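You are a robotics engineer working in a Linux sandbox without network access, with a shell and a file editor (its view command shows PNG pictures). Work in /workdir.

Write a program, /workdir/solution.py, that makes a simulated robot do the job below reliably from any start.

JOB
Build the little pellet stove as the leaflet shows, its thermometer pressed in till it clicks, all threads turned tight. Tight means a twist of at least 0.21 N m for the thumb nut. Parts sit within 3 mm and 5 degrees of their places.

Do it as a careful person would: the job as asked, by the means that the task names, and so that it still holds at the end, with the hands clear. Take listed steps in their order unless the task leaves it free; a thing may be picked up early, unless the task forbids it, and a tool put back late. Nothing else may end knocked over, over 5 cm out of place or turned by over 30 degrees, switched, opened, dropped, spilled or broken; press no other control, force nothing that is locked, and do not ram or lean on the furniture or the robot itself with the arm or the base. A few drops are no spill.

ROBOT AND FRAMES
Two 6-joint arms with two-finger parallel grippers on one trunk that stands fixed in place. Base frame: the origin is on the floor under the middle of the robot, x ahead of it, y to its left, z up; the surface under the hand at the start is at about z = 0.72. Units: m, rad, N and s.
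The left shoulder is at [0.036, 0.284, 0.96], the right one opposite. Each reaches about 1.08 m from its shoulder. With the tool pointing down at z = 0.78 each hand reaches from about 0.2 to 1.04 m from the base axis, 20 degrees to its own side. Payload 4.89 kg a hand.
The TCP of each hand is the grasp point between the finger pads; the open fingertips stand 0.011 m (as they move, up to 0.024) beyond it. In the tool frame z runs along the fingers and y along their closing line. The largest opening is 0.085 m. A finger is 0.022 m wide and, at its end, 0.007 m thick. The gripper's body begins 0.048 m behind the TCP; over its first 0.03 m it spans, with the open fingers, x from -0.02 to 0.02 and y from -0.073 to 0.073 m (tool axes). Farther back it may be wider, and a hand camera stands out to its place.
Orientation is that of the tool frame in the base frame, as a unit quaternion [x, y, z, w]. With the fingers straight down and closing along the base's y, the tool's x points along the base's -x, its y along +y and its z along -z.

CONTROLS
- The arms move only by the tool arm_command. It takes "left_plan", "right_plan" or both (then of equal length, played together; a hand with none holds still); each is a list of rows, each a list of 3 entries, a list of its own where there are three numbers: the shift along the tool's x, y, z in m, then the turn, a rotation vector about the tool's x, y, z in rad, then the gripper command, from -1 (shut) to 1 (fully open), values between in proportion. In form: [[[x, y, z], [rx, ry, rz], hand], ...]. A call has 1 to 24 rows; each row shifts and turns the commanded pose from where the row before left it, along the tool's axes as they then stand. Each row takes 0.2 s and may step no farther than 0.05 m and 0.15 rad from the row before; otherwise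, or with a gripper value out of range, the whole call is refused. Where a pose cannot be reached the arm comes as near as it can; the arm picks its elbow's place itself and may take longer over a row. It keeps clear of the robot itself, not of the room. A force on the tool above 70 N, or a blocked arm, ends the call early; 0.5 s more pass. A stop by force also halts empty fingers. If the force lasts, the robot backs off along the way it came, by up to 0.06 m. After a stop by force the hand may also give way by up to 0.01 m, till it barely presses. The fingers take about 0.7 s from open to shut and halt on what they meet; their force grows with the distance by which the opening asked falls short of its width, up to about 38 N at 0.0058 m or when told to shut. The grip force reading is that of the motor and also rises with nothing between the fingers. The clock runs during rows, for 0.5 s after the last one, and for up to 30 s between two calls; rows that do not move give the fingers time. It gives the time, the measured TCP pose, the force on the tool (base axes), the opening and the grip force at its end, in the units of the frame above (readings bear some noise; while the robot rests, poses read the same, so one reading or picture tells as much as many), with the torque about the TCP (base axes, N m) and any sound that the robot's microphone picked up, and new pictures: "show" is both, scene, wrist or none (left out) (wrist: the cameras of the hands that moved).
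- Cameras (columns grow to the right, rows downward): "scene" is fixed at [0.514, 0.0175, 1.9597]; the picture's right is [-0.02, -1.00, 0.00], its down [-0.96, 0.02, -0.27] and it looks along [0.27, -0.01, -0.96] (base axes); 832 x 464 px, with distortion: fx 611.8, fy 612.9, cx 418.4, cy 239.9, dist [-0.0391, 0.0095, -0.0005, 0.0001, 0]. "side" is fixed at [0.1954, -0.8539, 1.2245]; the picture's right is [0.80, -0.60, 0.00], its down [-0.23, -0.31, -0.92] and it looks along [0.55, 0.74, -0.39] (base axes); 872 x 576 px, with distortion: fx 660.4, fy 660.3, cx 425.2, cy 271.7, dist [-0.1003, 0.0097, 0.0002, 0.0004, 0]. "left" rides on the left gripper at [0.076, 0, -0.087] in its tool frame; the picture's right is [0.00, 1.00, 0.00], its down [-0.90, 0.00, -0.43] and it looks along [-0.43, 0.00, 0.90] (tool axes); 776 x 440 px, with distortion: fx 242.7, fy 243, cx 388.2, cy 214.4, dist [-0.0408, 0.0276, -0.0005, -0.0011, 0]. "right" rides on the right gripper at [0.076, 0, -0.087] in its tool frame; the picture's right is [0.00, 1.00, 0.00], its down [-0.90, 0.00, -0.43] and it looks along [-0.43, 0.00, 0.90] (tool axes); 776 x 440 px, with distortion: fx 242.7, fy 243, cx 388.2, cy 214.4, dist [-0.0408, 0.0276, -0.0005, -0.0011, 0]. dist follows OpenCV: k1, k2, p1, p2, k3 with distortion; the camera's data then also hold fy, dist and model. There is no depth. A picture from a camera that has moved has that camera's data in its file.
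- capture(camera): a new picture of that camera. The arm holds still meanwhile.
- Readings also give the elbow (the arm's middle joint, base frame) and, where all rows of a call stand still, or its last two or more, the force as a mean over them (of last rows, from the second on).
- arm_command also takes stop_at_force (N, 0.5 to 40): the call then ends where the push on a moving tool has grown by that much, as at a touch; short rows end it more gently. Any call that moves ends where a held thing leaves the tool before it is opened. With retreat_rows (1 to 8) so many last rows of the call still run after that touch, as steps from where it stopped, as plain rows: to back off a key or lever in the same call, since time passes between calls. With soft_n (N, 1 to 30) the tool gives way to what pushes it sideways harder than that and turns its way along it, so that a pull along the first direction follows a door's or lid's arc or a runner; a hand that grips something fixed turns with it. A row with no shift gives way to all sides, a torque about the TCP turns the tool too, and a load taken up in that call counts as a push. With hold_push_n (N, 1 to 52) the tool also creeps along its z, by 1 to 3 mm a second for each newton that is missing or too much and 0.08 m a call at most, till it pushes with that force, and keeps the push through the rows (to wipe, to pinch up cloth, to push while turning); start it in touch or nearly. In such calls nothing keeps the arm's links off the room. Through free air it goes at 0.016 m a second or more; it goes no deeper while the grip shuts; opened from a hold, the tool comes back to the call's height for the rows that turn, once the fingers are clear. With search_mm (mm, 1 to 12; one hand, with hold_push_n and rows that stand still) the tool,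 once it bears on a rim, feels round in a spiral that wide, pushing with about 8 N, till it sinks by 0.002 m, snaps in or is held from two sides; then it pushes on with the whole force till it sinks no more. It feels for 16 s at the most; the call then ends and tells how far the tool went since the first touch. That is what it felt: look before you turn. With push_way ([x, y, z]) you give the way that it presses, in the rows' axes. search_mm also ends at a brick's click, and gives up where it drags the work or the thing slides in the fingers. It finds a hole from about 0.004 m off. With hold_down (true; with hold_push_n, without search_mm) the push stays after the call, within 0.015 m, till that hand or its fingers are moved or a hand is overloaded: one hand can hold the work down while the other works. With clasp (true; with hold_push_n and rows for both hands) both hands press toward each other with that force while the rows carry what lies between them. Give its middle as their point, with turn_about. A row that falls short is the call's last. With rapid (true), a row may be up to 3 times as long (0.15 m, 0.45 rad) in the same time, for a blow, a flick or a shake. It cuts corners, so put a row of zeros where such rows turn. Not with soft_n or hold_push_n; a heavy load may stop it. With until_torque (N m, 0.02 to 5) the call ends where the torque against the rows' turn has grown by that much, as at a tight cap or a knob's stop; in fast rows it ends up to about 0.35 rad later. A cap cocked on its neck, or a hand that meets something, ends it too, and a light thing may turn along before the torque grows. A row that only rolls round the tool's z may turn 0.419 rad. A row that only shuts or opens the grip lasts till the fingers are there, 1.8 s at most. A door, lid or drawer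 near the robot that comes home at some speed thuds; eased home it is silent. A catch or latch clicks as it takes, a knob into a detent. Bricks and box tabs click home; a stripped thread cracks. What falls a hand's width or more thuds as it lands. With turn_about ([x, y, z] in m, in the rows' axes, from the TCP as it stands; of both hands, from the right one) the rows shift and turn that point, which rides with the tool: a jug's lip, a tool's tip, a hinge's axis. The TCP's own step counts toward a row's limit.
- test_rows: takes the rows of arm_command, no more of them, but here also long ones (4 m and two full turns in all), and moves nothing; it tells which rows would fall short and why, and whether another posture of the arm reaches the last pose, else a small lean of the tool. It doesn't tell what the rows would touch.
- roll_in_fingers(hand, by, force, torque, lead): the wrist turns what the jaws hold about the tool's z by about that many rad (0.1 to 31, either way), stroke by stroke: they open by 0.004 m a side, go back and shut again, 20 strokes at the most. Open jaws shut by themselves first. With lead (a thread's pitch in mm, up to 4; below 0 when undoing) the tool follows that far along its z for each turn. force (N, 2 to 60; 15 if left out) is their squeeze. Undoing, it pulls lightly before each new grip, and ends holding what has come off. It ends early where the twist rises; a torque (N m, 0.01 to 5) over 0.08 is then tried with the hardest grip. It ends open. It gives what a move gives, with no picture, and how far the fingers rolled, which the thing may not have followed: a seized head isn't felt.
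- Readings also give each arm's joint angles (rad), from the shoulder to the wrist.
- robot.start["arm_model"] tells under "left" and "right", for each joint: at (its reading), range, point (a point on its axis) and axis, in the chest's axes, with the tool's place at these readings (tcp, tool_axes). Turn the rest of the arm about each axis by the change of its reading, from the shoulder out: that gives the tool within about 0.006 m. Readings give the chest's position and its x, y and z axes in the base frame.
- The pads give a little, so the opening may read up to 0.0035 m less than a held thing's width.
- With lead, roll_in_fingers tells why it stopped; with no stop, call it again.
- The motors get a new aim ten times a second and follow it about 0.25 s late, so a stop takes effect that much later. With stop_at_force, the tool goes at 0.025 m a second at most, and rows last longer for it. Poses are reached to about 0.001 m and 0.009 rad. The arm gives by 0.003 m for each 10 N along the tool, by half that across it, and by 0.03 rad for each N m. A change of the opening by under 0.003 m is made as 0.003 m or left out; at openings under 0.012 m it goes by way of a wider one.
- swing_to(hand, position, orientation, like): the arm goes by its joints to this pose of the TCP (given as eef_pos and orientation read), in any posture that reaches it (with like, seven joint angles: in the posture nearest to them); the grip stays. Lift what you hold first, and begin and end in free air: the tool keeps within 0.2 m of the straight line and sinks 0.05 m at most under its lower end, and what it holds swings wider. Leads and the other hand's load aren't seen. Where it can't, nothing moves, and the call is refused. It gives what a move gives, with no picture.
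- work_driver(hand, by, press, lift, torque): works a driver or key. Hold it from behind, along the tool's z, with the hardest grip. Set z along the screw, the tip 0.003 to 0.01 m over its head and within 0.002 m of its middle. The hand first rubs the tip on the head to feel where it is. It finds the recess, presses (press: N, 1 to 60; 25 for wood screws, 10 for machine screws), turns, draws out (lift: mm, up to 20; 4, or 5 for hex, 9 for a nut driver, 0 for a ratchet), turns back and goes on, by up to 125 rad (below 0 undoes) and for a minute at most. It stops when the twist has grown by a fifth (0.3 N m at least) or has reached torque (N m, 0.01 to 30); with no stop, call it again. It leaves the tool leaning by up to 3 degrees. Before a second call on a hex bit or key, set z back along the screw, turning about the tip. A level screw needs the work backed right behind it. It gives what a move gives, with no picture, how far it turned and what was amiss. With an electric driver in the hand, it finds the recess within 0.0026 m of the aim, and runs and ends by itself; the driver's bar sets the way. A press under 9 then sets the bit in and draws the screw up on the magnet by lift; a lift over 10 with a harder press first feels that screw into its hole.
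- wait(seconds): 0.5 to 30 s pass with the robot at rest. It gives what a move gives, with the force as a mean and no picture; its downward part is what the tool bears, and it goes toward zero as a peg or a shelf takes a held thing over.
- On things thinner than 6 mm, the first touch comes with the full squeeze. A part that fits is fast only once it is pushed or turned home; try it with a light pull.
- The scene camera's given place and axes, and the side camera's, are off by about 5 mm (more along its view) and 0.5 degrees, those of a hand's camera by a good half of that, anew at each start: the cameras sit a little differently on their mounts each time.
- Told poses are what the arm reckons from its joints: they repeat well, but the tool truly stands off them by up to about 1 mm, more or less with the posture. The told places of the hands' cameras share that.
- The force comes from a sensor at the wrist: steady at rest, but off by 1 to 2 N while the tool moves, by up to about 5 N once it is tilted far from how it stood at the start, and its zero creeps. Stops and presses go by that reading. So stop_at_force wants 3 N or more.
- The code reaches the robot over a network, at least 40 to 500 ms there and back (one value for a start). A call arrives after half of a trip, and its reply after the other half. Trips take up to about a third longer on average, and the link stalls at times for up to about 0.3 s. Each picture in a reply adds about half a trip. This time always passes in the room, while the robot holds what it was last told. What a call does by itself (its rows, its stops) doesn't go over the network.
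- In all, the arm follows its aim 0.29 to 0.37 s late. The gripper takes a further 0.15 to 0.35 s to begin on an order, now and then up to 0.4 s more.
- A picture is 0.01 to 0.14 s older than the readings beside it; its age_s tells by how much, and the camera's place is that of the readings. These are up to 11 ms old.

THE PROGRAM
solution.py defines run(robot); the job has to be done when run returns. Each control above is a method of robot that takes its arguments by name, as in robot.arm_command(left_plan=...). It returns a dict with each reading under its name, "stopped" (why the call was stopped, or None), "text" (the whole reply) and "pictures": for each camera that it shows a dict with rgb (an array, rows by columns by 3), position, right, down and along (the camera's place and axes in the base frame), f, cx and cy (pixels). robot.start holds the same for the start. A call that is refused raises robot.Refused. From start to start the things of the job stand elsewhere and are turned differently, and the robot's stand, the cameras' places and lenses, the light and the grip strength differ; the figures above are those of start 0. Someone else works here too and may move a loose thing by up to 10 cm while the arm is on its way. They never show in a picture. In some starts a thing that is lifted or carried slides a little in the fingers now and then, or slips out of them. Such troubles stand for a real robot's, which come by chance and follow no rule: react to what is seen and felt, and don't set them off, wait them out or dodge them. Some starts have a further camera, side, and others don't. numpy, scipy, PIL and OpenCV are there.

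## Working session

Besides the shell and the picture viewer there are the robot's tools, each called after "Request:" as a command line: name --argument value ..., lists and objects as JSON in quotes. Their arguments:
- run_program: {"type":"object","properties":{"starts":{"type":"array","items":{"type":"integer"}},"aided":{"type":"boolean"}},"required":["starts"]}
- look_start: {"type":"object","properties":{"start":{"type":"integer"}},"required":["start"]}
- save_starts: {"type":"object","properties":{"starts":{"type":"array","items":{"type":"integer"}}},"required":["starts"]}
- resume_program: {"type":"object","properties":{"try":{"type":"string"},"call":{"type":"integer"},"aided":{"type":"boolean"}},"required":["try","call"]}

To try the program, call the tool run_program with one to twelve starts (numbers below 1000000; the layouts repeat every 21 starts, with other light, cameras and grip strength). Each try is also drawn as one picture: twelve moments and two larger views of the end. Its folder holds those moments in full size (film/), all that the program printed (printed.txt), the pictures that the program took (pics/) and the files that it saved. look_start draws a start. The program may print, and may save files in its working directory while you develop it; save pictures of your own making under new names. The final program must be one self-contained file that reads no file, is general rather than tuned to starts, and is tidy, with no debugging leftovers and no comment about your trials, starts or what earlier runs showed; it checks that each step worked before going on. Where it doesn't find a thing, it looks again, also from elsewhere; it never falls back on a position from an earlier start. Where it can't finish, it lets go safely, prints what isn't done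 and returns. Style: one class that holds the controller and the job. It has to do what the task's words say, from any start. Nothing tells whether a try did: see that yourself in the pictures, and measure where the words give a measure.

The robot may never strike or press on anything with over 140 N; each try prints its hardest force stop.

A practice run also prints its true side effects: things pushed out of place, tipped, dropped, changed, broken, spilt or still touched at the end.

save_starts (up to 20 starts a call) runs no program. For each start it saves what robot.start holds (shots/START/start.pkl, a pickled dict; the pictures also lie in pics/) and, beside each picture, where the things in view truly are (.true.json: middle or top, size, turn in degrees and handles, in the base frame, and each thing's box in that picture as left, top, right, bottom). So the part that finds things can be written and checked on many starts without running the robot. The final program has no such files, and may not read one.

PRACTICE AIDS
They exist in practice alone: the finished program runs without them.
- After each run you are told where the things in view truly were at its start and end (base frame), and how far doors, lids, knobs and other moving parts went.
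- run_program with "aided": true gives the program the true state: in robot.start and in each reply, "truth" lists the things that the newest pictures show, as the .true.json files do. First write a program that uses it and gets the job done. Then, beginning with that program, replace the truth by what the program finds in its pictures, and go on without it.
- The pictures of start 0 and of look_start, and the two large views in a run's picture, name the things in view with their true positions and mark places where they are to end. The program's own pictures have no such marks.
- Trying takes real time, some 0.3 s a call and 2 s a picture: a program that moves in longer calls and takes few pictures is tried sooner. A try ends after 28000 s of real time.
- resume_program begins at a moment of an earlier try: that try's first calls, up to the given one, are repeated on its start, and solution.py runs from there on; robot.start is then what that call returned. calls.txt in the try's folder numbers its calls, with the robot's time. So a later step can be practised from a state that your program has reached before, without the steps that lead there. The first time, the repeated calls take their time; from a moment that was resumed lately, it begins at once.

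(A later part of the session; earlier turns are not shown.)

```bash
cd /workdir && cat src/f_job.py
```

```text
    # ------------------------------------------------------------ planning

    def opening_for(self, hand, thing, pose, grasp, margins=(0.03, 0.018, 0.01), room=0.002):
        """The widest of these openings with which the hand comes clear to a grasp of the thing at this pose, and shuts."""
        tool, room = pose @ grasp.pose, min(room, grasp.room)
        way = [tool, tool @ frame(Z * -0.02), tool @ frame(Z * -0.04), backed_off(hand, tool), shifted(tool, Z * LIFT)]
        gap = partial(self.clearance, hand, without=[thing])
        for opening in np.minimum(WIDEST, grasp.width + np.array((0.015,) if grasp.skew else margins)):
            if gap(way, opening) > room and all(gap([tool], width) > room / 2 for width in np.arange(grasp.width, opening, 0.008)):
                return opening
        return None

    def pickings(self, thing, pose, goals, most_lean=STEEPEST):
        """The ways (hand, grasp, goals) to take a thing at this pose and tip it as the goals lie, the easiest first."""
        options, goals = grasps(thing.name, bool(has_fallen(pose))), np.array(goals)
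        tools = pose @ np.array([grasp.pose for grasp in options])
        slopes = -np.array([grasp.held[:3, 2] for grasp in options]) @ goals[:, 2, :3].T
        leans = np.arccos(np.clip([-tools[:, 2, 2], slopes.max(1)], -1, 1))
        crowding = np.zeros(len(options))
        for (shape, place), side in product(self.scenery(thing), (1, -1)):
            if apart(place, pose) < 0.1 + size(shape.high):
                fingers = tools @ np.array([(0, side * (grasp.width / 2 + 0.015), 0.018, 1) for grasp in options])[..., None]
                crowding += 15 * (0.025 - distance(shape, carry(inverse(place), fingers[:, :3, 0]))).clip(0, 0.02)
        ways = [(options[k].cost + 3 * leans[:, k].max() + crowding[k] + arm.strain + 0.3 * bearing(hand, pose[:3, 3])[1], hand, k)
                for hand, k in product(SIDES, np.flatnonzero(leans.max(0) < most_lean + 0.09)) if (arm := posture(hand, tools[k]))]
        for _, hand, k in sorted(ways):
            arm = arm_balls(hand, tools[k])
            if np.min(distance(thing.shape, carry(inverse(pose), arm[:, :3])) - arm[:, 3]) > 0.003:
                yield hand, options[k], goals[slopes[k] > slopes[k].max() - 0.005]

    def plan(self, thing, goals, pose=None, most_lean=STEEPEST, above=0.04, look_ahead=False):
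        """A hand, a grasp and one of the goals, such that the thing can be taken and put there; None if there is none."""
        pose, most_strain = thing.pose if pose is None else pose, 0.4 if most_lean else 0.55
        for hand, grasp, fitting in self.pickings(thing, pose, goals, most_lean):
            arms = [(posture(hand, shifted(goal @ grasp.held, Z * above)), goal) for goal in fitting]
            ends = [goal for arm, goal in sorted((a for a in arms if a[0] and a[0].strain < most_strain), key=lambda a: a[0].strain)]
            opening = ends and self.opening_for(hand, thing, pose, grasp)
            holding = Record(pose=grasp.held, width=grasp.width, room=grasp.room, skew=0)
            for goal in ends if opening else ():
                if ((look_ahead or self.opening_for(hand, thing, goal, holding, (RELEASE,), 0.0005))
                        and any(True for _ in windings(hand, pose @ grasp.held, goal @ grasp.held))):
                    return Record(hand=hand, grasp=grasp, opening=opening, goal=goal)
        return None

    def takers(self, thing, pose, rest):
        """The hands that can take the thing at this pose in such a way that it may be set down as rest says."""
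        hands = set()
        for hand, grasp, _ in islice(self.pickings(thing, pose, self.alike(thing.name, rest)), 400):
            if hand not in hands and self.opening_for(hand, thing, pose, grasp):
                hands.add(hand)
                yield hand

    @staticmethod
    def alike(name, pose):
        """The poses in which the part looks just as in this one."""
        sides = LIKE_SIDES.get(name, 1)
        return [pose @ frame(turn=Z * 2 * np.pi * k / sides) for k in range(sides)]

    # ------------------------------------------------------------ handling

    def take(self, thing, make_plan):
        """Grips a thing as make_plan says, following it if it has been moved. Gives the plan; None if there is none."""
        self.errand, balked = None, 0
        for _ in range(8):
            if not thing.known:
                self.search(thing)
            plan, expected = make_plan(), thing.pose
            if not plan:
                return None
            LOG('take', thing.name, plan.hand, 'lean', round(np.degrees(lean_of(thing.pose @ plan.grasp.pose))), 'skew', round(np.degrees(plan.grasp.skew)), 'width', plan.grasp.width, 'open', round(plan.opening, 3)) #D
            self.use(plan.hand)
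            self.opening[self.hand] = plan.opening
            before = backed_off(self.hand, thing.pose @ plan.grasp.pose)
            tricky = thing.name in ('guard', 'nut') or has_fallen(thing.pose) or lean_of(before) > 0.5
            views = self.look_across(before) if tricky else []
            self.travel(before)
            views.append(self.look())
            if not self.find_near(thing, views[-1]):
                thing.known = False
                continue
            if len(views) > 1:
                pose, sureness = self.rate(thing, views, thing.pose)
                LOG('  both', round(sureness, 2), POSE(pose), TRUE(thing.name, pose)) #D
                thing.pose = pose if sureness > 0.45 else thing.pose
            if (apart(thing.pose, expected) < 0.012 and angle_between(thing.pose, expected) < 0.12
                    and self.opening_for(self.hand, thing, thing.pose, plan.grasp, [plan.opening - plan.grasp.width], 0.001)):
                if self.close_on(thing, plan.grasp, balked < 2):
                    return plan
                balked += 1
                thing.known = balked % 3 > 0
        raise RuntimeError(f'the {thing.name} could not be gripped')

    def is_between_fingers(self, thing):
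        pose, share = fit([self.look()], thing.shape, thing.pose, (0.01, 0.01, 0.001, 0, 0, 0.03), self.scenery(thing),
                          (10, 5, 2.5, 1.5))
        LOG('  last look', round(share, 2), POSE(inverse(thing.pose) @ pose)) #D
        return share > 0.33 and apart(pose, thing.pose) < 0.004

    def close_on(self, thing, grasp, look_first):
        """Goes in to the grasp and closes the fingers with their full force. If the thing isn't there, backs out again."""
        opening, tool = self.opening[self.hand], thing.pose @ grasp.pose
        self.move(tool @ frame(Z * -0.04))
        if not self.move(tool, 0.005, stop_at_force=8) and (not look_first or self.is_between_fingers(thing)):
            self.set_fingers(grasp.width - 0.007 if grasp.width > 0.02 else 0.0)
            slide = carry(inverse(self.tool), tool[:3, 3]) * (1, 0, 1)
            if grasp.skew:
                LOG('  jammed', self.width, self.force) #D
                self.move(shifted(self.tool, Z * 0.1 * grasp.skew), 0.004)
            LOG('  width', self.width, POSE(inverse(tool) @ self.tool)) #D
            if abs(self.width - grasp.width) < 0.0028:
                self.load, self.in_hand, self.held_width = thing, frame(slide) @ inverse(grasp.held), self.width
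                thing.taken_at = thing.pose
                return True
            self.set_fingers(opening)
        LOG('  backing out', self.reply['stopped']) #D
        self.move(backed_off(self.hand, tool))
        return False

    def lift(self, height=LIFT):
        in_slot = self.load.name in PLATE_PLACES and tilt_of(self.load.pose) < 0.2
        self.move(shifted(self.tool, (self.load.pose[:3, 2] if in_slot else Z) * height), 0.006)

    def check_hold(self, view, enough=0.3):
        """Finds how the load truly sits between the fingers: about as it did before, unless it has clearly slid."""
        load, others, pivot = self.load, self.scenery(self.load), self.tool @ frame(Z * (fingertip(self.width) - 0.008))
        fits = [fit([view], load.shape, load.pose, (shift, 0.0004, shift, 0.002, turn, 0.002), others, reaches, pivot=pivot)
                for shift, turn, reaches in ((0.0006, 0.004, (3, 2, 1.5)), (0.004, 0.06, (9, 5, 3, 2, 1.5)))]
        pose, share = fits[fits[1][1] > fits[0][1] + 0.05]
        LOG('  hold', *(f'{s:.2f} ' + POSE(inverse(pivot) @ p @ inverse(load.pose) @ pivot) for p, s in fits), 'F', self.force) #D
        if share > enough:
            turned = read_needle(view, pose) if load.name == 'thermometer' else pose
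            load.pose = turned if angle_between(turned, pose) < 0.3 else pose
            self.in_hand = inverse(self.tool) @ load.pose

    def back_off(self):
        self.move(backed_off(self.hand, self.tool))

    def bring_fingertips(self, poses):
        """Brings a shut hand to the first of these poses that one reaches with ease, and gives that pose."""
        for pose in poses:
            for hand in self.hands_for(pose[:3, 3]):
                if (arm := posture(hand, pose)) and arm.strain < 0.12 and self.clearance(hand, [pose], 0.0) > 0.004:
                    self.use(hand)
                    self.set_fingers(0.0)
                    self.travel(pose)
                    return pose
        raise RuntimeError('no hand gets its fingertips there')

    def put_down(self, goal):
        """Sets the load down. Unless it then stands upright, it has to be found anew."""
        thing = self.load
        self.travel(shifted(goal, Z * 0.03) @ inverse(self.in_hand))
        self.check_hold(self.look())
        self.move(shifted(goal, Z * 0.004) @ inverse(self.in_hand), 0.005, stop_at_force=6)
        self.move(shifted(goal, Z * -0.004) @ inverse(self.in_hand), CREEPING, stop_at_force=4)
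        self.release(self.held_width + 0.012)
        thing.pose = thing.taken_at = goal
        self.back_off()
        thing.known = not has_fallen(goal) and self.find_near(thing, self.look())

    def free_spots(self, thing, rest, hands, keep_clear=()):
        """Poses for a thing that lies as rest says on the bare table, off the other things and the lanes in keep_clear.

        Near and roomy ones come first. A part that has fallen is also brought well within reach of these hands.
        """
        def radius(spot):
            return min(bearing(hand, spot)[1] for hand in hands)

        def remoteness(option):
            spot, margin = option
            return size(spot - thing.pose[:3, 3]) + 3 * fallen * max(0, radius(spot) - 0.62) + 0.015 / margin

        fallen = has_fallen(thing.pose)
        pitch, border, margins = (0.04, 0.07, (0.06, 0.035, 0.018)) if fallen else (0.02, 0.04, (0.035, 0.018))
        spots = carry(self.table, [(x, y, 0) for x in np.arange(-0.36, 0.2, pitch) for y in np.arange(-0.56, 0.57, pitch)])
        turns = np.radians([0, 30, -30, 60, -60, 90, -90, 120, -120, 150, -150, 180]) + yaw_of(thing.pose)
        outlines = [(turn, footprint(thing.shape, [flat(0, 0, turn) @ rest], 0))
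                    for turn in turns[:1 if thing.name in ROUND and not has_fallen(rest) else None]]
        taken = {margin: [footprint(shape, [pose], margin) for shape, pose in self.scenery(thing)]
                 + [footprint(shape, poses, margin + 0.01) for shape, poses in keep_clear] for margin in margins}
        options = product([spot for spot in spots if radius(spot) < 1.0], margins)
        for (spot, margin), (turn, outline) in product(sorted(options, key=remoteness), outlines):
            own = outline + spot[:2].astype(np.float32)
            corners = carry(inverse(self.table), np.insert(own[:, 0], 2, TABLE, 1))[:, :2]
            if np.all(abs(corners) < np.subtract(TABLE_HALF, border)) and not any(overlap(own, other) for other in taken[margin]):
                yield flat(*spot[:2], turn) @ rest

    def transfer(self, thing, make_plan):
        plan = self.take(thing, make_plan)
        if not plan:
            raise RuntimeError(f'the {thing.name} is out of reach')
        LOG('park', thing.name, POSE(plan.goal), 'tilt', round(np.degrees(tilt_of(plan.goal))), 'lean', round(np.degrees(lean_of(plan.goal @ plan.grasp.held)))) #D
        self.lift()
        self.put_down(plan.goal)

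    def park(self, thing, is_handy, keep_clear=()):
        """Moves a part to a free spot from which it can be fitted, or at least a stage toward that."""
        def can_reach_stage(pose, rest):
            spots = [flat(*middle_of(thing.shape, pose)[:2], turn) @ rest for turn in np.arange(8) * np.pi / 4]
            goals = [goal for spot in spots[:8 if has_fallen(rest) else 1] for goal in self.alike(thing.name, spot)]
            return any(self.takers(thing, pose, rest)) and self.plan(thing, goals, pose)

        def leads_on(better, pose):
            tips_over = better and all(abs(tilt_of(pose) - tilt_of(fall)) > 0.01 for fall in FALLS[thing.name])
            return tips_over or is_handy(pose) or any(can_reach_stage(pose, rest) for rest in better)

        def way_left(pose):
            """Grows with the distance from the nearer arm, and as the hood turns its back on that arm."""
            heading, radius = min((bearing(hand, pose[:3, 3]) for hand in SIDES), key=lambda way: way[1])
            return radius + 0.1 * (thing.name == 'hood') * angle_between(pose, frame(turn=Z * heading))

        def goals():
            stages = STAGES[thing.name] if has_fallen(thing.pose) else STAGES[thing.name][:1]
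            for stage, rest in enumerate(stages):
                if hands := list(self.takers(thing, thing.pose, rest)):
                    spots = list(islice(self.free_spots(thing, rest, hands, keep_clear), 200 if has_fallen(rest) else 1500))
                    yield from islice(filter(partial(leads_on, stages[:stage]), spots), 20 if has_fallen(thing.pose) else 300)
                    if not has_fallen(thing.pose):
                        yield from sorted((pose for pose in spots if way_left(pose) < way_left(thing.pose) - 0.04), key=way_left)

        self.make_room(thing)
        self.transfer(thing, lambda: next(filter(None, (self.plan(thing, self.alike(thing.name, pose)) for pose in goals())), None))

    def make_room(self, thing):
        """If the hands can't get at a part, moves the neighbour that is in their way."""
        def plan_with(pose):
            before, other.pose = other.pose, pose
            plan, other.pose = self.plan(thing, [thing.pose], look_ahead=True), before
            return plan

        if self.plan(thing, [thing.pose], look_ahead=True):
            return
        others = [t for t in self.things if t.name in STAGES and t is not thing and t.known and on_table(t.shape, t.pose)]
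        for other in sorted(others, key=lambda other: apart(other.pose, thing.pose))[:3]:
            if (plan := plan_with(frame(-Z))) and self.plan(other, [other.pose], look_ahead=True):
                way = [thing.pose @ plan.grasp.pose @ frame(Z * -back) for back in (0, 2 * BACK)]
                self.make_handy(other, lambda pose: plan_with(pose) and self.is_handy(other, pose), [(gripper(WIDEST), way)])
                return

    def make_handy(self, thing, is_handy, keep_clear=()):
        """Brings a part where it can be taken for its step. Thermometer and guard don't stand on the bare table."""
        if thing.name == 'thermometer':
            self.stow(thing)
        elif thing.name != 'guard':
            self.park(thing, is_handy, keep_clear)
        elif has_fallen(thing.pose):
            self.transfer(thing, lambda: self.plan(thing, [self.base.pose @ GUARD_PROP]))
        else:
            self.draw_rack(thing, is_handy)

    def draw_rack(self, guard, is_handy):
        """Grips the guard askew, as the arm is too short to grip it squarely, and draws its rack a little nearer by it."""
        rack = self.named('rack')[0]

        def make_plan():
            way = unit((shoulder(self.hands_for(guard.pose[:3, 3])[0]) - guard.pose[:3, 3]) * (1, 1, 0))
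            moves = product(np.arange(0.015, 0.041, 0.005), np.radians([0, 10, -10, 20, -20]))
            for length, turn in sorted(moves, key=lambda move: move[0] + 0.05 * abs(move[1])):
                motion = frame(rack.pose[:3, 3] + way * length, Z * turn) @ frame(-rack.pose[:3, 3])
                plan = is_handy(motion @ guard.pose)
                for skew in np.radians([3, -3, 6, -6, 9, -9, 12, -12, 15, -15]) if plan else ():
                    askew = plan.grasp.pose @ frame(turn=X * skew)
                    grasp = Record(**{**vars(plan.grasp), 'pose': askew, 'held': askew})
                    opening = self.opening_for(plan.hand, guard, guard.pose, grasp, (0.018,))
                    if opening:
                        LOG('  draw rack', length, turn, skew) #D
                        return Record(hand=plan.hand, grasp=grasp, opening=opening, motion=motion,
                                      end=motion @ guard.pose @ plan.grasp.pose)
            return None

        plan = self.take(guard, make_plan)
        if not plan:
            raise RuntimeError('the guard is out of reach')
        before = self.load.pose
        self.move(plan.end, 0.002)
        self.release(plan.opening)
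        guard.pose = before
        for thing in self.things:
            if thing is rack or (thing.name in PLATE_PLACES and not on_table(thing.shape, thing.pose)):
                thing.pose = plan.motion @ thing.pose
        self.back_off()

    # ------------------------------------------------------------ the base

    def is_handy(self, thing, pose):
        """The plan by which a part at this pose can easily be brought to a seat of its kind in its turn; else None."""
        plans = (self.plan(thing, self.alike(step.name, self.places[k >= HOOD_STEP] @ step.place), pose,
                           min(step.most_lean, HANDY_LEAN), look_ahead=True)
                 for k, step in enumerate(STEPS) if step.name == thing.name and k >= len(self.done))
        return next(filter(None, plans), None)

    def awkwardness(self, step, base_pose):
        """A cost that grows with how far a hand has to lean to reach the seat, and if that hand can't fetch the part."""
        top = base_pose @ step.place @ frame(Z * (step.above + SHAPES[step.name].high[2]))
        costs, off_centre = [1.0], -0.05 * Y * (step.name == 'guard')
        for hand, lean in product(SIDES, np.radians([0, 7.5, 15, 22.5, 30])):
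            axis = X if step.name == 'guard' else np.append(direction(bearing(hand, top[:3, 3])[0] - yaw_of(top) - np.pi / 2), 0)
            arms = (posture(hand, top @ frame(off_centre * side, axis * lean * side) @ DOWN) for side in (1, -1))
            fetches = all(bearing(hand, thing.pose[:3, 3])[1] < 1.08 for thing in self.named(step.name))
            cost = 0.2 * lean ** 2 + (0 if fetches else 1 if step.name == 'guard' else 0.06)
            if cost < min(costs) and lean <= step.most_lean:
                costs += [cost + 4 * (step.name == 'nut') * max(0, 0.5 - arm.elbow) ** 2 for arm in arms if arm and arm.elbow > 0.3]
        return min(costs)

    def blockers(self, lane):
        """The things that are too near to a base that slides through these poses, and what it costs to move them."""
        back, found, cost = inverse(np.array(lane)), [], 0.0
        for thing in self.things:
            fixed = thing.name in ('stand', 'rack', 'hood') or not on_table(thing.shape, thing.pose)
            margin = 0.008 if fixed else 0.012 if thing.name in ('brick', 'grate') else 0.025
            if thing is not self.base and min(apart(pose, thing.pose) for pose in lane) < 0.22 + size(thing.shape.high):
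                points = carry(thing.pose, thing.shape.points[::3])
                local = (points @ back[:, :3, :3].transpose(0, 2, 1) + back[:, None, :3, 3]).reshape(-1, 3)
                hemmed_in = thing.name == 'brick' and np.any(np.all(abs((back @ thing.pose)[:, :2, 3]) < (0.212, 0.135), 1))
                if hemmed_in or distance(BASE_SHADOW, local).min() < margin:
                    found.append(thing)
                    cost += 9 if fixed else 0.2 if thing.name == 'thermometer' else 0.06
        return found, cost

    def work_place(self):
        """The best places for the base: the first one, to which it is drawn, and the last one, near to where it stood.

        The guard topples in its slot when the base slides, so the base is in its last place before the hood goes on.
        """
        def strain(pose, steps):
            return sum(self.awkwardness(step, pose) for step in steps)

        ends = [self.home @ frame(np.append((0.002 - STRAY) * direction(angle), 0), Z * turn)
                for angle, turn in product(np.radians(np.arange(-30, 31, 10)), np.radians(np.arange(-18, 19, 3)))]
        end = min(ends, key=lambda end: strain(end, STEPS[HOOD_STEP:]) + self.blockers([end])[1] + 0.1 * angle_between(end, self.home))
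        drags = product((0, -0.06, 0.06), np.radians(np.arange(-30, 31, 15)), np.arange(0.011, 0.2, 0.01))
        best = Record(cost=np.inf)
        for offset, angle, length in sorted([(0, 0, 0), *drags], key=lambda drag: drag[2]):
            first = dragged(self.base.pose, offset, angle, length)
            last = first if apart(first, self.home) < STRAY else end
            lane = line(self.base.pose, first) + line(first, last)
            blockers, cost = self.blockers(lane) if length else ([], 0.0)
            way = carry(inverse(first), last[:3, 3])
            cost += 0.3 * length + 0.1 * angle_between(first, self.home) + 9 * (angle_between(first, self.home) > SWING)
            cost += 0 if last is first else 0.15 + 9 * (way[0] < 0.03 or abs(pushing_offset(first, last)) > 0.05)
            for k, step in list(enumerate(STEPS))[GUARD_STEP:]:
                cost += self.awkwardness(step, first if k < HOOD_STEP else last) if cost < best.cost else 0
            if cost < best.cost:
                best = Record(cost=cost, first=first, last=last, lane=lane, offset=offset, blockers=blockers)
        LOG('work place', round(best.cost, 2), POSE(inverse(self.home) @ best.first), POSE(inverse(self.home) @ best.last), best.offset, [t.name for t in best.blockers]) #D
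        return best

    def draw_near(self):
        """Draws the base toward the robot if the hands would else have to lean too far."""
        def make_plan():
            plan = self.plan(self.base, [place.first @ aside], self.base.pose @ aside, 0.3, look_ahead=True)
            if plan:
                plan.grasp = Record(**{**vars(plan.grasp), 'pose': aside @ plan.grasp.pose, 'held': aside @ plan.grasp.held})
            return plan

        place = self.work_place()
        self.places, aside = (place.first, place.last), frame(Y * place.offset)
        if apart(place.first, self.base.pose) < 0.005:
            return
        for thing in place.blockers:
            self.make_handy(thing, partial(self.is_handy, thing), [(self.base.shape, place.lane)])
        plan = self.take(self.base, make_plan)
        if not plan:
            raise RuntimeError('the base is out of reach')
        self.move(place.first @ inverse(self.in_hand), 0.004)
        LOG('  dragged', self.force, self.moment, self.reply['stopped']) #D
        self.release(plan.opening)
        self.base.pose = ground_of(self.base.pose)
        self.back_off()
        self.find_base()
        LOG('  now', POSE(inverse(self.home) @ self.base.pose), POSE(inverse(place.first) @ self.base.pose)) #D
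        if apart(self.base.pose, place.lane[0]) > 0.06:
            self.calibrate()

    def push_back(self):
        """Pushes the base back near to where it stood, with the shut fingers on the front edge of its plate."""
        for _ in range(7):
            if self.home is None or apart(self.base.pose, self.home) < STRAY + 0.003:
                return
            start = self.base.pose
            goal = self.places[1] if apart(start, self.places[1]) > 0.015 else shifted(start, 0.012 * start[:3, 0])
            offset = np.clip(pushing_offset(start, goal), -0.07, 0.07)
            stop = between(start, goal, 1 / np.ceil(apart(start, goal) / 0.045))
            stroke = start[:3, :3] @ (((inverse(start) @ stop - np.eye(4))[:3] @ (-0.147, offset, 0, 1)) * (1, 1.3, 0) + 0.008 * X)
            tips = [frame((-0.147, offset, 0.0235), Y * -lean) @ DOWN @ frame((0.011, 0, -fingertip(0.0))) for lean in (0.6, 0.4, 0.25)]
            ahead = start[:3, 0]
            touch = shifted(self.bring_fingertips(shifted(start @ pose, 0.015 * Z - 0.012 * ahead) for pose in tips), 0.012 * ahead - 0.015 * Z)
            self.move(shifted(touch, -0.012 * ahead), 0.005, stop_at_force=8)
            self.move(touch, 0.004)
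            self.move(shifted(touch, stroke), 0.004)
            LOG('  pushed', offset, self.force, self.reply['stopped']) #D
            self.base.pose = stop
            self.move(shifted(self.tool, -0.016 * ahead), 0.005)
            self.back_off()
            self.find_base()
            LOG('back', POSE(inverse(self.home) @ self.base.pose), POSE(inverse(stop) @ self.base.pose)) #D
        raise RuntimeError('the base does not go back to its place')
```

```bash
cd /workdir && cat src/g_seat.py
```

```text
    # ------------------------------------------------------------ the steps

    def host_of(self, step):
        """What the step's part goes on: the stove as far as it is built, or the thermometer's stand."""
        return self.named('stand')[0] if step.on == 'stand' else self.base

    def seat_of(self, step):
        return self.host_of(step).pose @ step.place

    def over_seat(self, step, height):
        """The tool's pose that has the load this high over its seat."""
        return self.seat_of(step) @ frame(Z * height) @ self.turn @ inverse(self.in_hand)

    def misfit(self, step, pose):
        """How far a pose is from the step's seat: the shift and the angle."""
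        seat = self.seat_of(step)
        angle = (np.arccos(min(1.0, pose[:3, 2] @ seat[:3, 2])) if step.name in ROUND
                 else min(angle_between(pose, each) for each in self.alike(step.name, seat)))
        return carry(inverse(seat), pose[:3, 3]), angle

    def goals_of(self, step):
        """The poses in which the step's part may be let go. On the hood, the thermometer's dial is to face the front."""
        seat = shifted(self.seat_of(step), Z * step.drop)
        return [seat] if (step.name, step.on) == ('thermometer', 'hood') else self.alike(step.name, seat)

    def measure(self, step, views):
        """Brings the host's pose up to date by the very part that the step's part sits on. Tells how well that shows."""
        host = self.host_of(step)
        shape, pose = SHAPES[step.on], host.pose @ PLACES[step.on]
        others = self.scenery(host) + [(SHAPES[s.name], self.seat_of(s)) for s in self.done if s.name != step.on]
        if max(visible_edges(view, shape, pose, others).part for view in views) < 0.1:
            return 1.0
        found, share = fit(views, shape, pose, (0.001, 0.001, 0, 0, 0, 0.005 * (step.on not in ROUND)), others)
        LOG('  parent', step.on, round(share, 2), POSE(inverse(pose) @ found)) #D
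        if share > 0.35:
            host.pose = found @ inverse(PLACES[step.on])
        return share

    def fetch(self, step):
        """Takes a part for the step, by way of a handier spot if need be. One that has dropped into its seat is left there."""
        def errand(pose):
            return FALLEN_FRONT if step.name == 'front' and has_fallen(pose) else step

        def make_plan(thing):
            if has_fallen(thing.pose) and step.on != 'stand' and step.name not in PLATE_PLACES:
                return None
            return self.plan(thing, self.goals_of(errand(thing.pose)), most_lean=step.most_lean, above=step.above)

        def effort(thing):
            if not thing.known or thing.pose[2, 3] > TABLE + 0.02 or has_fallen(thing.pose):
                return -9
            plan = make_plan(thing)
            return plan.grasp.cost + 3 * lean_of(plan.grasp.pose) - plan.opening if plan else 9

        def is_handy(pose):
            most_lean = 0.9 if has_fallen(pose) and step.name in ('front', 'thermometer') else HANDY_LEAN
            plan_at = partial(self.plan, thing, self.goals_of(errand(pose)), most_lean=min(step.most_lean, most_lean), above=step.above)
            return plan_at(pose) and plan_at(shifted(pose, X * 0.008))

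        loose = self.named(step.name)
        thing = min(loose, key=effort) if len(loose) > 1 else loose[0]
        for _ in range(6):
            if lost := not thing.known:
                self.search(thing)
            shift, angle = self.misfit(step, thing.pose)
            if (lost or step.name == 'nut') and size(shift[:2]) < 0.003 and shift[2] < step.short - step.drop + 0.003 and angle < 0.07:
                return thing
            if step.name in BULKY and not overlap(*(footprint(t.shape, [t.pose], 0) for t in (thing, self.base))) and (
                    plan := make_plan(thing)):
                self.measure(step, [self.find_base([plan.hand])])
            if plan := self.take(thing, partial(make_plan, thing)):
                self.errand = errand(thing.pose)
                self.turn = frame(turn=Z * yaw_of(inverse(self.seat_of(step)) @ plan.goal))
                self.lift(LIFT if on_table(thing.shape, thing.pose) or has_fallen(thing.pose) else step.above)
                return thing
            (self.park if step.on == 'stand' else self.make_handy)(thing, is_handy)
        raise RuntimeError(f'the {step.name} can not be brought to its place')

    def height_over(self, step):
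        return self.misfit(step, self.load.pose)[0][2]

    def lower(self, step, force):
        """Lowers the load till it is in place or bears with this force."""
        beyond = -step.drop if step.drop else 0.003 + 0.0003 * force - step.short
        self.move(shifted(self.tool, -Z * (self.height_over(step) + beyond)), 0.0015, stop_at_force=force)
        LOG('  lowered', 'F', self.force, 'M', self.moment, self.misfit(step, self.load.pose)[0] * 1e3) #D

    def push_down(self, force, **options):
        self.stand(hold_push_n=force, push_way=(-Z @ self.tool[:3, :3]).tolist(), **options)

    def approach(self, step):
        """Carries the load over its seat, following the host if it has been moved."""
        for _ in range(3):
            seat = self.seat_of(step)
            self.travel(self.over_seat(step, step.above))
            view = self.look()
            self.check_hold(view)
            if step.name in BULKY or (self.measure(step, [view]) > 0.2 and apart(seat, self.seat_of(step)) < 0.003):
                return
            if not self.find_near(self.host_of(step), view):
                break
        raise RuntimeError(f'the {step.on} does not show where it should be')

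    def feel(self):
        """Gives a function that tells how the force, and the moment about a point over the load, change from now on."""
        self.nudge()
        force, moment = self.force, self.moment
        lever = self.tool[:3, 3] - (*self.load.pose[:2, 3], self.tool[2, 3] + SENSOR_BACK)
        return lambda: (self.force - force, self.moment - moment + np.cross(lever, self.force - force))

    def probe(self, step, depth, offsets):
        """Feels the load down by this depth, a millimetre at a time. Where it bears on a rim, it tries the next offset (mm)."""
        untried = list(np.array(offsets) @ self.seat_of(step)[:3, :2].T)
        here, change, level = np.zeros(3), self.feel(), self.height_over(step) - depth
        self.nudge(-Z * 2 * MM)
        for _ in range(100):
            force, moment = change()
            away = np.cross(moment, Z) / max(0.1, size(moment))
            LOG('    probe', here, self.misfit(step, self.load.pose)[0] * 1e3, force, np.cross(Z, moment)) #D
            if force[2] < 1.5 and size(moment) < 0.1:
                if self.height_over(step) < level:
                    return
                self.nudge(-Z * MM)
            elif force @ away < -0.3 - max(0, force[2]) / 2:
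                self.nudge(-0.6 * MM * away - 0.4 * MM * Z * (self.height_over(step) > level))
            elif untried:
                rim = unit(np.cross(Z, moment) - force * (1, 1, 0) * (self.tool[2, 3] + SENSOR_BACK - self.load.pose[2, 3]))
                there = untried.pop(np.argmin([size(o) + 0.5 * size(o - here) + 0.8 * (o - here) @ rim for o in untried]))
                self.nudge(Z * (1.5 + 0.3 * force[2].clip(1, 8)) * MM, (there - here) * MM)
                here = there
            else:
                return

    def slot_in(self, step):
        """Leads a plate into its slot by one corner, so that only one measure at a time has to be felt out."""
        def slanted(end):
            corner = frame(Y * end * self.load.shape.high[1])
            over = frame((0, -0.005 * end, step.depth + 0.007)) @ corner @ frame(turn=X * -SLANT * end) @ inverse(corner)
            return self.seat_of(step) @ over @ self.turn

        def ease(end):
            tool = slanted(end) @ inverse(self.in_hand)
            arm = posture(self.hand, tool)
            gap = self.clearance(self.hand, [tool], self.width, without=[self.load])
            return arm.elbow + 100 * min(0.005, gap) + 3 * end * carry(inverse(self.seat_of(step)), tool[:3, 3])[1] if arm else -9

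        end = max((1, -1), key=ease)
        self.settle(slanted(end))
        self.probe(step, 0.012, [(side * x, 0) for x in (0.7, 1.4, 2.1, 2.8, 3.5) for side in (1, -1)])
        way, change = self.seat_of(step)[:3, 1] * end, self.feel()
        for _ in range(10):
            self.nudge(way * MM)
            LOG('    slide', self.misfit(step, self.load.pose)[0] * 1e3, *change()) #D
            if change()[1] @ np.cross(Z, way) > 0.25:
                break
        self.nudge(way * -0.7 * MM)
        self.move(shifted(self.tool, -0.007 * self.load.pose[:3, 2]), CREEPING, stop_at_force=5)
        LOG('    sunk', self.misfit(step, self.load.pose)[0] * 1e3, *change()) #D
        corner = carry(self.load.pose, Y * end * self.turn[1, 1] * self.load.shape.high[1])
        self.move(frame(corner, self.seat_of(step)[:3, 0] * SLANT * end) @ frame(-corner) @ self.tool, CREEPING, stop_at_force=5)
        LOG('    levelled', self.misfit(step, self.load.pose)[0] * 1e3, *change()) #D

    def rub_in(self, step):
        """Lets the load bear lightly and rubs it to and fro, lane by lane, till it has sunk past its rims."""
        along, aside = self.seat_of(step)[:3, :2].T * MM
        change = self.feel()
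        for lane in (0, 0, 1, -2, 3, -4, 5, -6, 3):
            while change()[0][2] < 2.5:
                if self.height_over(step) < step.narrows:
                    return
                self.nudge(-Z * MM)
                LOG('    probe', np.array([0, lane, 0]), self.misfit(step, self.load.pose)[0] * 1e3, change()[0], np.cross(Z, change()[1])) #D
            self.nudge(aside * lane, *[along] * 3, *[-along] * 6, *[along] * 3)
            LOG('  rubbed', lane, self.misfit(step, self.load.pose)[0] * 1e3, *change()) #D

    def set_snug(self, step):
        """Slides the load over to the side that it is to rest against."""
        way, change = self.seat_of(step)[:3, :3] @ step.snug, self.feel()
        for _ in range(4):
            self.nudge(way * MM)
            LOG('    snug', self.misfit(step, self.load.pose)[0] * 1e3, *change()) #D
            if change()[1] @ np.cross(Z, way) > 0.07:
                break

    def insert(self, step):
        """Brings the load to its seat by sight and into it by feel."""
        for _ in range(3):
            self.move(self.over_seat(step, step.depth + 0.008), 0.005, stop_at_force=6)
            view = self.look()
            self.check_hold(view)
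            if step.name not in BULKY:
                self.measure(step, [view])
            self.settle(self.over_seat(step, step.depth + 0.006) @ self.in_hand)
            offsets = [offset for offset in product(range(-3, 4), repeat=2) if 0 < size(offset) <= 3.2]
            if step.name == 'guard':
                self.slot_in(step)
            elif step.name == 'hood':
                self.probe(step, 0.0095, offsets)
                self.rub_in(step)
            elif step.name not in ROUND:
                self.probe(step, self.height_over(step) - step.narrows, offsets)
            if step.snug.any() and self.height_over(step) < step.depth - 0.002:
                self.move(shifted(self.tool, Z * min(0, step.short + 0.002 - self.height_over(step))), 0.0015, stop_at_force=4)
                self.set_snug(step)
            for force in (4, step.push):
                self.lower(step, force)
                if step.name in ROUND and self.height_over(step) > max(step.depth - 0.003, step.short + 0.002):
                    self.push_down(step.push, search_mm=3)
                    LOG('  searched', 'F', self.force, self.misfit(step, self.load.pose)[0] * 1e3) #D
                if self.height_over(step) < step.short + 0.002:
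                    break
            self.check_hold(self.look(), enough=0.5)
            shift, angle = self.misfit(step, self.load.pose)
            LOG('  before release', shift * 1e3, round(np.degrees(angle), 1)) #D
            if size(shift[:2]) < 0.0045 and shift[2] < step.short + (0.002 if step.drop else 0.003) and angle < 0.07:
                return
            self.move(shifted(self.tool, Z * (step.depth + 0.008 - shift[2])), 0.003)
        raise RuntimeError(f'the {step.name} does not go into its place')

    def screw_down(self, step, nut):
        """Turns the nut down its stud till it is tight."""
        if not self.load and not self.take(nut, lambda: self.plan(nut, [nut.pose], most_lean=0.0, above=0.0)):
            raise RuntimeError('the nut is out of reach on its stud')
        self.load = None
        for _ in range(5):
            self.note(self.robot.roll_in_fingers(hand=self.hand, by=31, force=15, torque=NUT_TORQUE, lead=NUT_PITCH))
            nut.pose = self.tool @ self.in_hand
            LOG('  rolled', self.reply['fingers rolled'], self.misfit(step, nut.pose)[0] * 1e3) #D
            tight = 'rose to the torque' in self.reply['text']
            if tight or self.misfit(step, nut.pose)[0][2] < -0.004:
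                break
        self.release(self.held_width + RELEASE)
        self.back_off()
        nut.pose, nut.known = self.seat_of(step), tight
        if not tight:
            raise RuntimeError('the nut does not come tight on the hood')

    def click_home(self, step, thermometer):
        """Presses the thermometer in with the shut fingertips, ever harder, till it clicks."""
        dial = carry(self.seat_of(step), Z * thermometer.shape.high[2])
        pose = self.bring_fingertips(frame(dial + Z * 0.025, Z * heading) @ frame(turn=Y * lean) @ DOWN @ frame(Z * -fingertip(0.0))
                                     for lean in (0, 0.15, 0.3) for heading in np.arange(12) * np.pi / 6)
        self.move(shifted(pose, Z * -0.025), 0.0015, stop_at_force=4)
        clicked = False
        for force in (15, 25, 35, 44, 52):
            self.push_down(force, rows=8)
            height = carry(self.tool, Z * fingertip(0.0))[2] - dial[2]
            LOG('  pressed', force, round(height * 1e3, 1), self.force, [l for l in self.reply['text'].splitlines() if 'heard' in l]) #D
            clicked = any(sound in self.reply['text'] for sound in ('snap', 'click')) or height < 0.001
            if clicked:
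                break
        self.move(shifted(self.tool, Z * 0.03), 0.005)
        self.back_off()
        self.set_fingers(WIDEST)
        if not clicked:
            raise RuntimeError('the thermometer does not click home')
        thermometer.pose = self.seat_of(step)

    def check_seat(self, thing, step):
        """Looks from two sides whether the part sits in its place. If so, it counts as part of the stove from now on."""
        views = [self.look()]
        views += self.look_across(self.tool)
        self.measure(step, views)
        seat, others, turns = self.seat_of(step), self.scenery(thing), step.name not in ROUND
        start = min(self.alike(step.name, seat), key=partial(angle_between, thing.pose))
        sway = 0.04 if step.name in PLATE_PLACES else 0.002
        _, in_place = fit(views, thing.shape, start, (0.0007, 0.0007, 0.0003, 0.002, sway, 0.005 * turns), others, (4, 2, 1.5))
        pose, share = fit(views, thing.shape, start, (0.004, 0.004, 0.005, 0.08, 0.08, 0.04 * turns), others, (14, 8, 4, 2.5, 1.5))
        shift, angle = self.misfit(step, pose)
        LOG('  seat', step.name, round(in_place, 2), round(share, 2), shift * 1e3, round(np.degrees(angle), 1), TRUE(step.name, pose)) #D
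        astray = share > in_place + 0.1 and (size(shift[:2]) > 0.0035 or shift[2] > 0.003)
        if astray or max(in_place, share) < 0.35:
            thing.pose, thing.known = pose, share > 0.4
            raise RuntimeError(f'the {step.name} does not sit right')
        self.things = [t for t in self.things if t is not thing]
        self.done.append(step)
        self.base.shape = model(self.base.shape.solids + [moved(s, step.place[:3, 3]) for s in thing.shape.solids], 5)

    def bring(self, step):
        """Puts a part where the step says, and gives it. A nut stays in the fingers."""
        thing = self.load or self.fetch(step)
        if self.load:
            self.approach(self.errand)
            self.insert(self.errand)
        if self.load and step.name != 'nut':
            self.release(self.held_width + RELEASE)
            thing.pose = shifted(thing.pose, Z * -self.errand.drop)
            self.back_off()
        return thing

    def stow(self, thermometer):
        """Puts the thermometer into its stand, since it would topple on the bare table."""
        if size(self.misfit(STOW_THERMOMETER, thermometer.pose)[0]) < 0.005:
            raise RuntimeError('the thermometer is out of reach in its stand')
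        self.persist(self.bring, STOW_THERMOMETER)
        thermometer.known = self.find_near(thermometer, self.look())

    def sway_of_guard(self):
        """Looks from the front how far the guard's top edge stands behind the middle of its slot."""
        step, shape = STEPS[GUARD_STEP], SHAPES['guard']
        self.measure(step, [view := self.find_base(reaches=(0.22, 0.27, 0.33))])
        others = [(SHAPES['base'], self.base.pose)] + [(SHAPES[s.name], self.seat_of(s)) for s in self.done if s is not step]
        pose, share = fit([view], shape, self.seat_of(step), (0.0005, 0.001, 0.0003, 0, 0.06, 0.003), others, (9, 5, 2.5, 1.5))
        LOG('  sway', round(share, 2), carry(inverse(self.seat_of(step)) @ pose, Z * shape.high[2]) * 1e3, TRUE('guard', pose)) #D
        if share < 0.4:
            raise RuntimeError('the guard does not show in its slot')
        return carry(inverse(self.seat_of(step)) @ pose, Z * shape.high[2])[0]

    def right_guard(self):
        """The guard's slot lets it lean too far, so the shut fingertips nudge its top edge till it stands upright."""
        aim, last_side = 0.0, 0
        for nudges_left in range(5, -1, -1):
            sway = self.sway_of_guard()
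            if abs(sway) < (0.0016 if nudges_left > 3 else 0.0026):
                return
            if not nudges_left:
                raise RuntimeError('the guard keeps leaning')
            side, seat = np.sign(sway), self.seat_of(STEPS[GUARD_STEP])
            aim -= 0.0012 * side * (side == last_side)
            touch = frame((0.011 * -side, 0, 0.004 * (1 + side) - fingertip(0.0)))
            tips = [seat @ frame((aim + 0.0004 * side, 0, 0.049 + 0.003 * side), Y * -lean) @ DOWN @ touch for lean in (0.15, 0.3, 0.45, 0.6)]
            aside, last_side = 0.011 * side * seat[:3, 0], side
            start = self.bring_fingertips(shifted(pose, aside + 0.025 * Z) for pose in tips)
            if not self.move(shifted(start, -0.025 * Z), 0.005, stop_at_force=4):
                self.move(shifted(start, -0.025 * Z - aside), 0.0007, stop_at_force=4)
            self.move(shifted(self.tool, 0.5 * aside), CREEPING)
            self.move(start, 0.005)
            self.back_off()

    def install(self, step):
        thing = self.bring(step)
        if step.name == 'nut':
            self.screw_down(step, thing)
        elif step.name == 'thermometer':
            self.click_home(step, thing)
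        self.check_seat(thing, step)

    # ------------------------------------------------------------ the whole job

    def recover(self, step=None):
        """Gets the hand clear after a setback and sets down its load, unless that can't stand and its step is to be tried again."""
        thing = self.load
        if not thing:
            self.set_fingers(max(self.width, self.opening[self.hand]))
        elif thing is self.base:
            self.release(self.held_width + 0.02)
            self.back_off()
        else:
            self.lift()
            if not (step and self.errand and step.on == self.errand.on and thing.name in ('thermometer', *PLATE_PLACES)):
                spots = (spot for rest in STAGES[thing.name] for spot in islice(self.free_spots(thing, rest, [self.hand]), 300))
                poses = (pose for spot in spots for pose in self.alike(thing.name, spot)
                         if tilt_of(pose @ inverse(self.in_hand) @ DOWN) < STEEPEST
                         and self.clearance(self.hand, [pose @ inverse(self.in_hand)], self.width + 0.012, without=[thing]) > 0.001)
                goal = next(poses, None)
                if goal is None:
                    raise RuntimeError(f'there is no room to set the {thing.name} down')
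                self.put_down(goal)

    def persist(self, action, *arguments):
        """Tries an action up to five times, and gets clear after each setback."""
        for attempts_left in range(4, -1, -1):
            try:
                if attempts_left < 4:
                    self.recover(*arguments)
                return action(*arguments)
            except (RuntimeError, self.robot.Refused) as setback:
                LOG('SETBACK', setback); SAVE(self, 'setback') #D
                if not attempts_left:
                    raise
                print(f'{setback}; trying again')

    def work(self):
        try:
            self.persist(self.survey)
            SAVE(self, 'survey') #D
            self.persist(self.draw_near)
            SAVE(self, 'near') #D
            for step in STEPS[len(self.done):]:
                if step is STEPS[HOOD_STEP]:
                    self.persist(self.push_back)
                    self.persist(self.right_guard)
                    SAVE(self, 'righted') #D
                self.persist(self.install, step)
                SAVE(self, f'step {len(self.done) - 1} {step.name}') #D
            LOG('tilts', [(t['name'], t['tilt']) for t in DEV.truth if t['tilt']]) #D
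            print('The stove is built.')
        except (RuntimeError, self.robot.Refused) as failure:
            print(f'Stopped because {failure}. Not done: {", ".join(step.name for step in STEPS[len(self.done):])}.')
        for action in (self.recover, self.push_back, self.rest):
            try:
                action()
            except (RuntimeError, self.robot.Refused) as failure:
                print(f'While getting clear: {failure}.')


def run(robot):
    StoveBuilder(robot).work()
```

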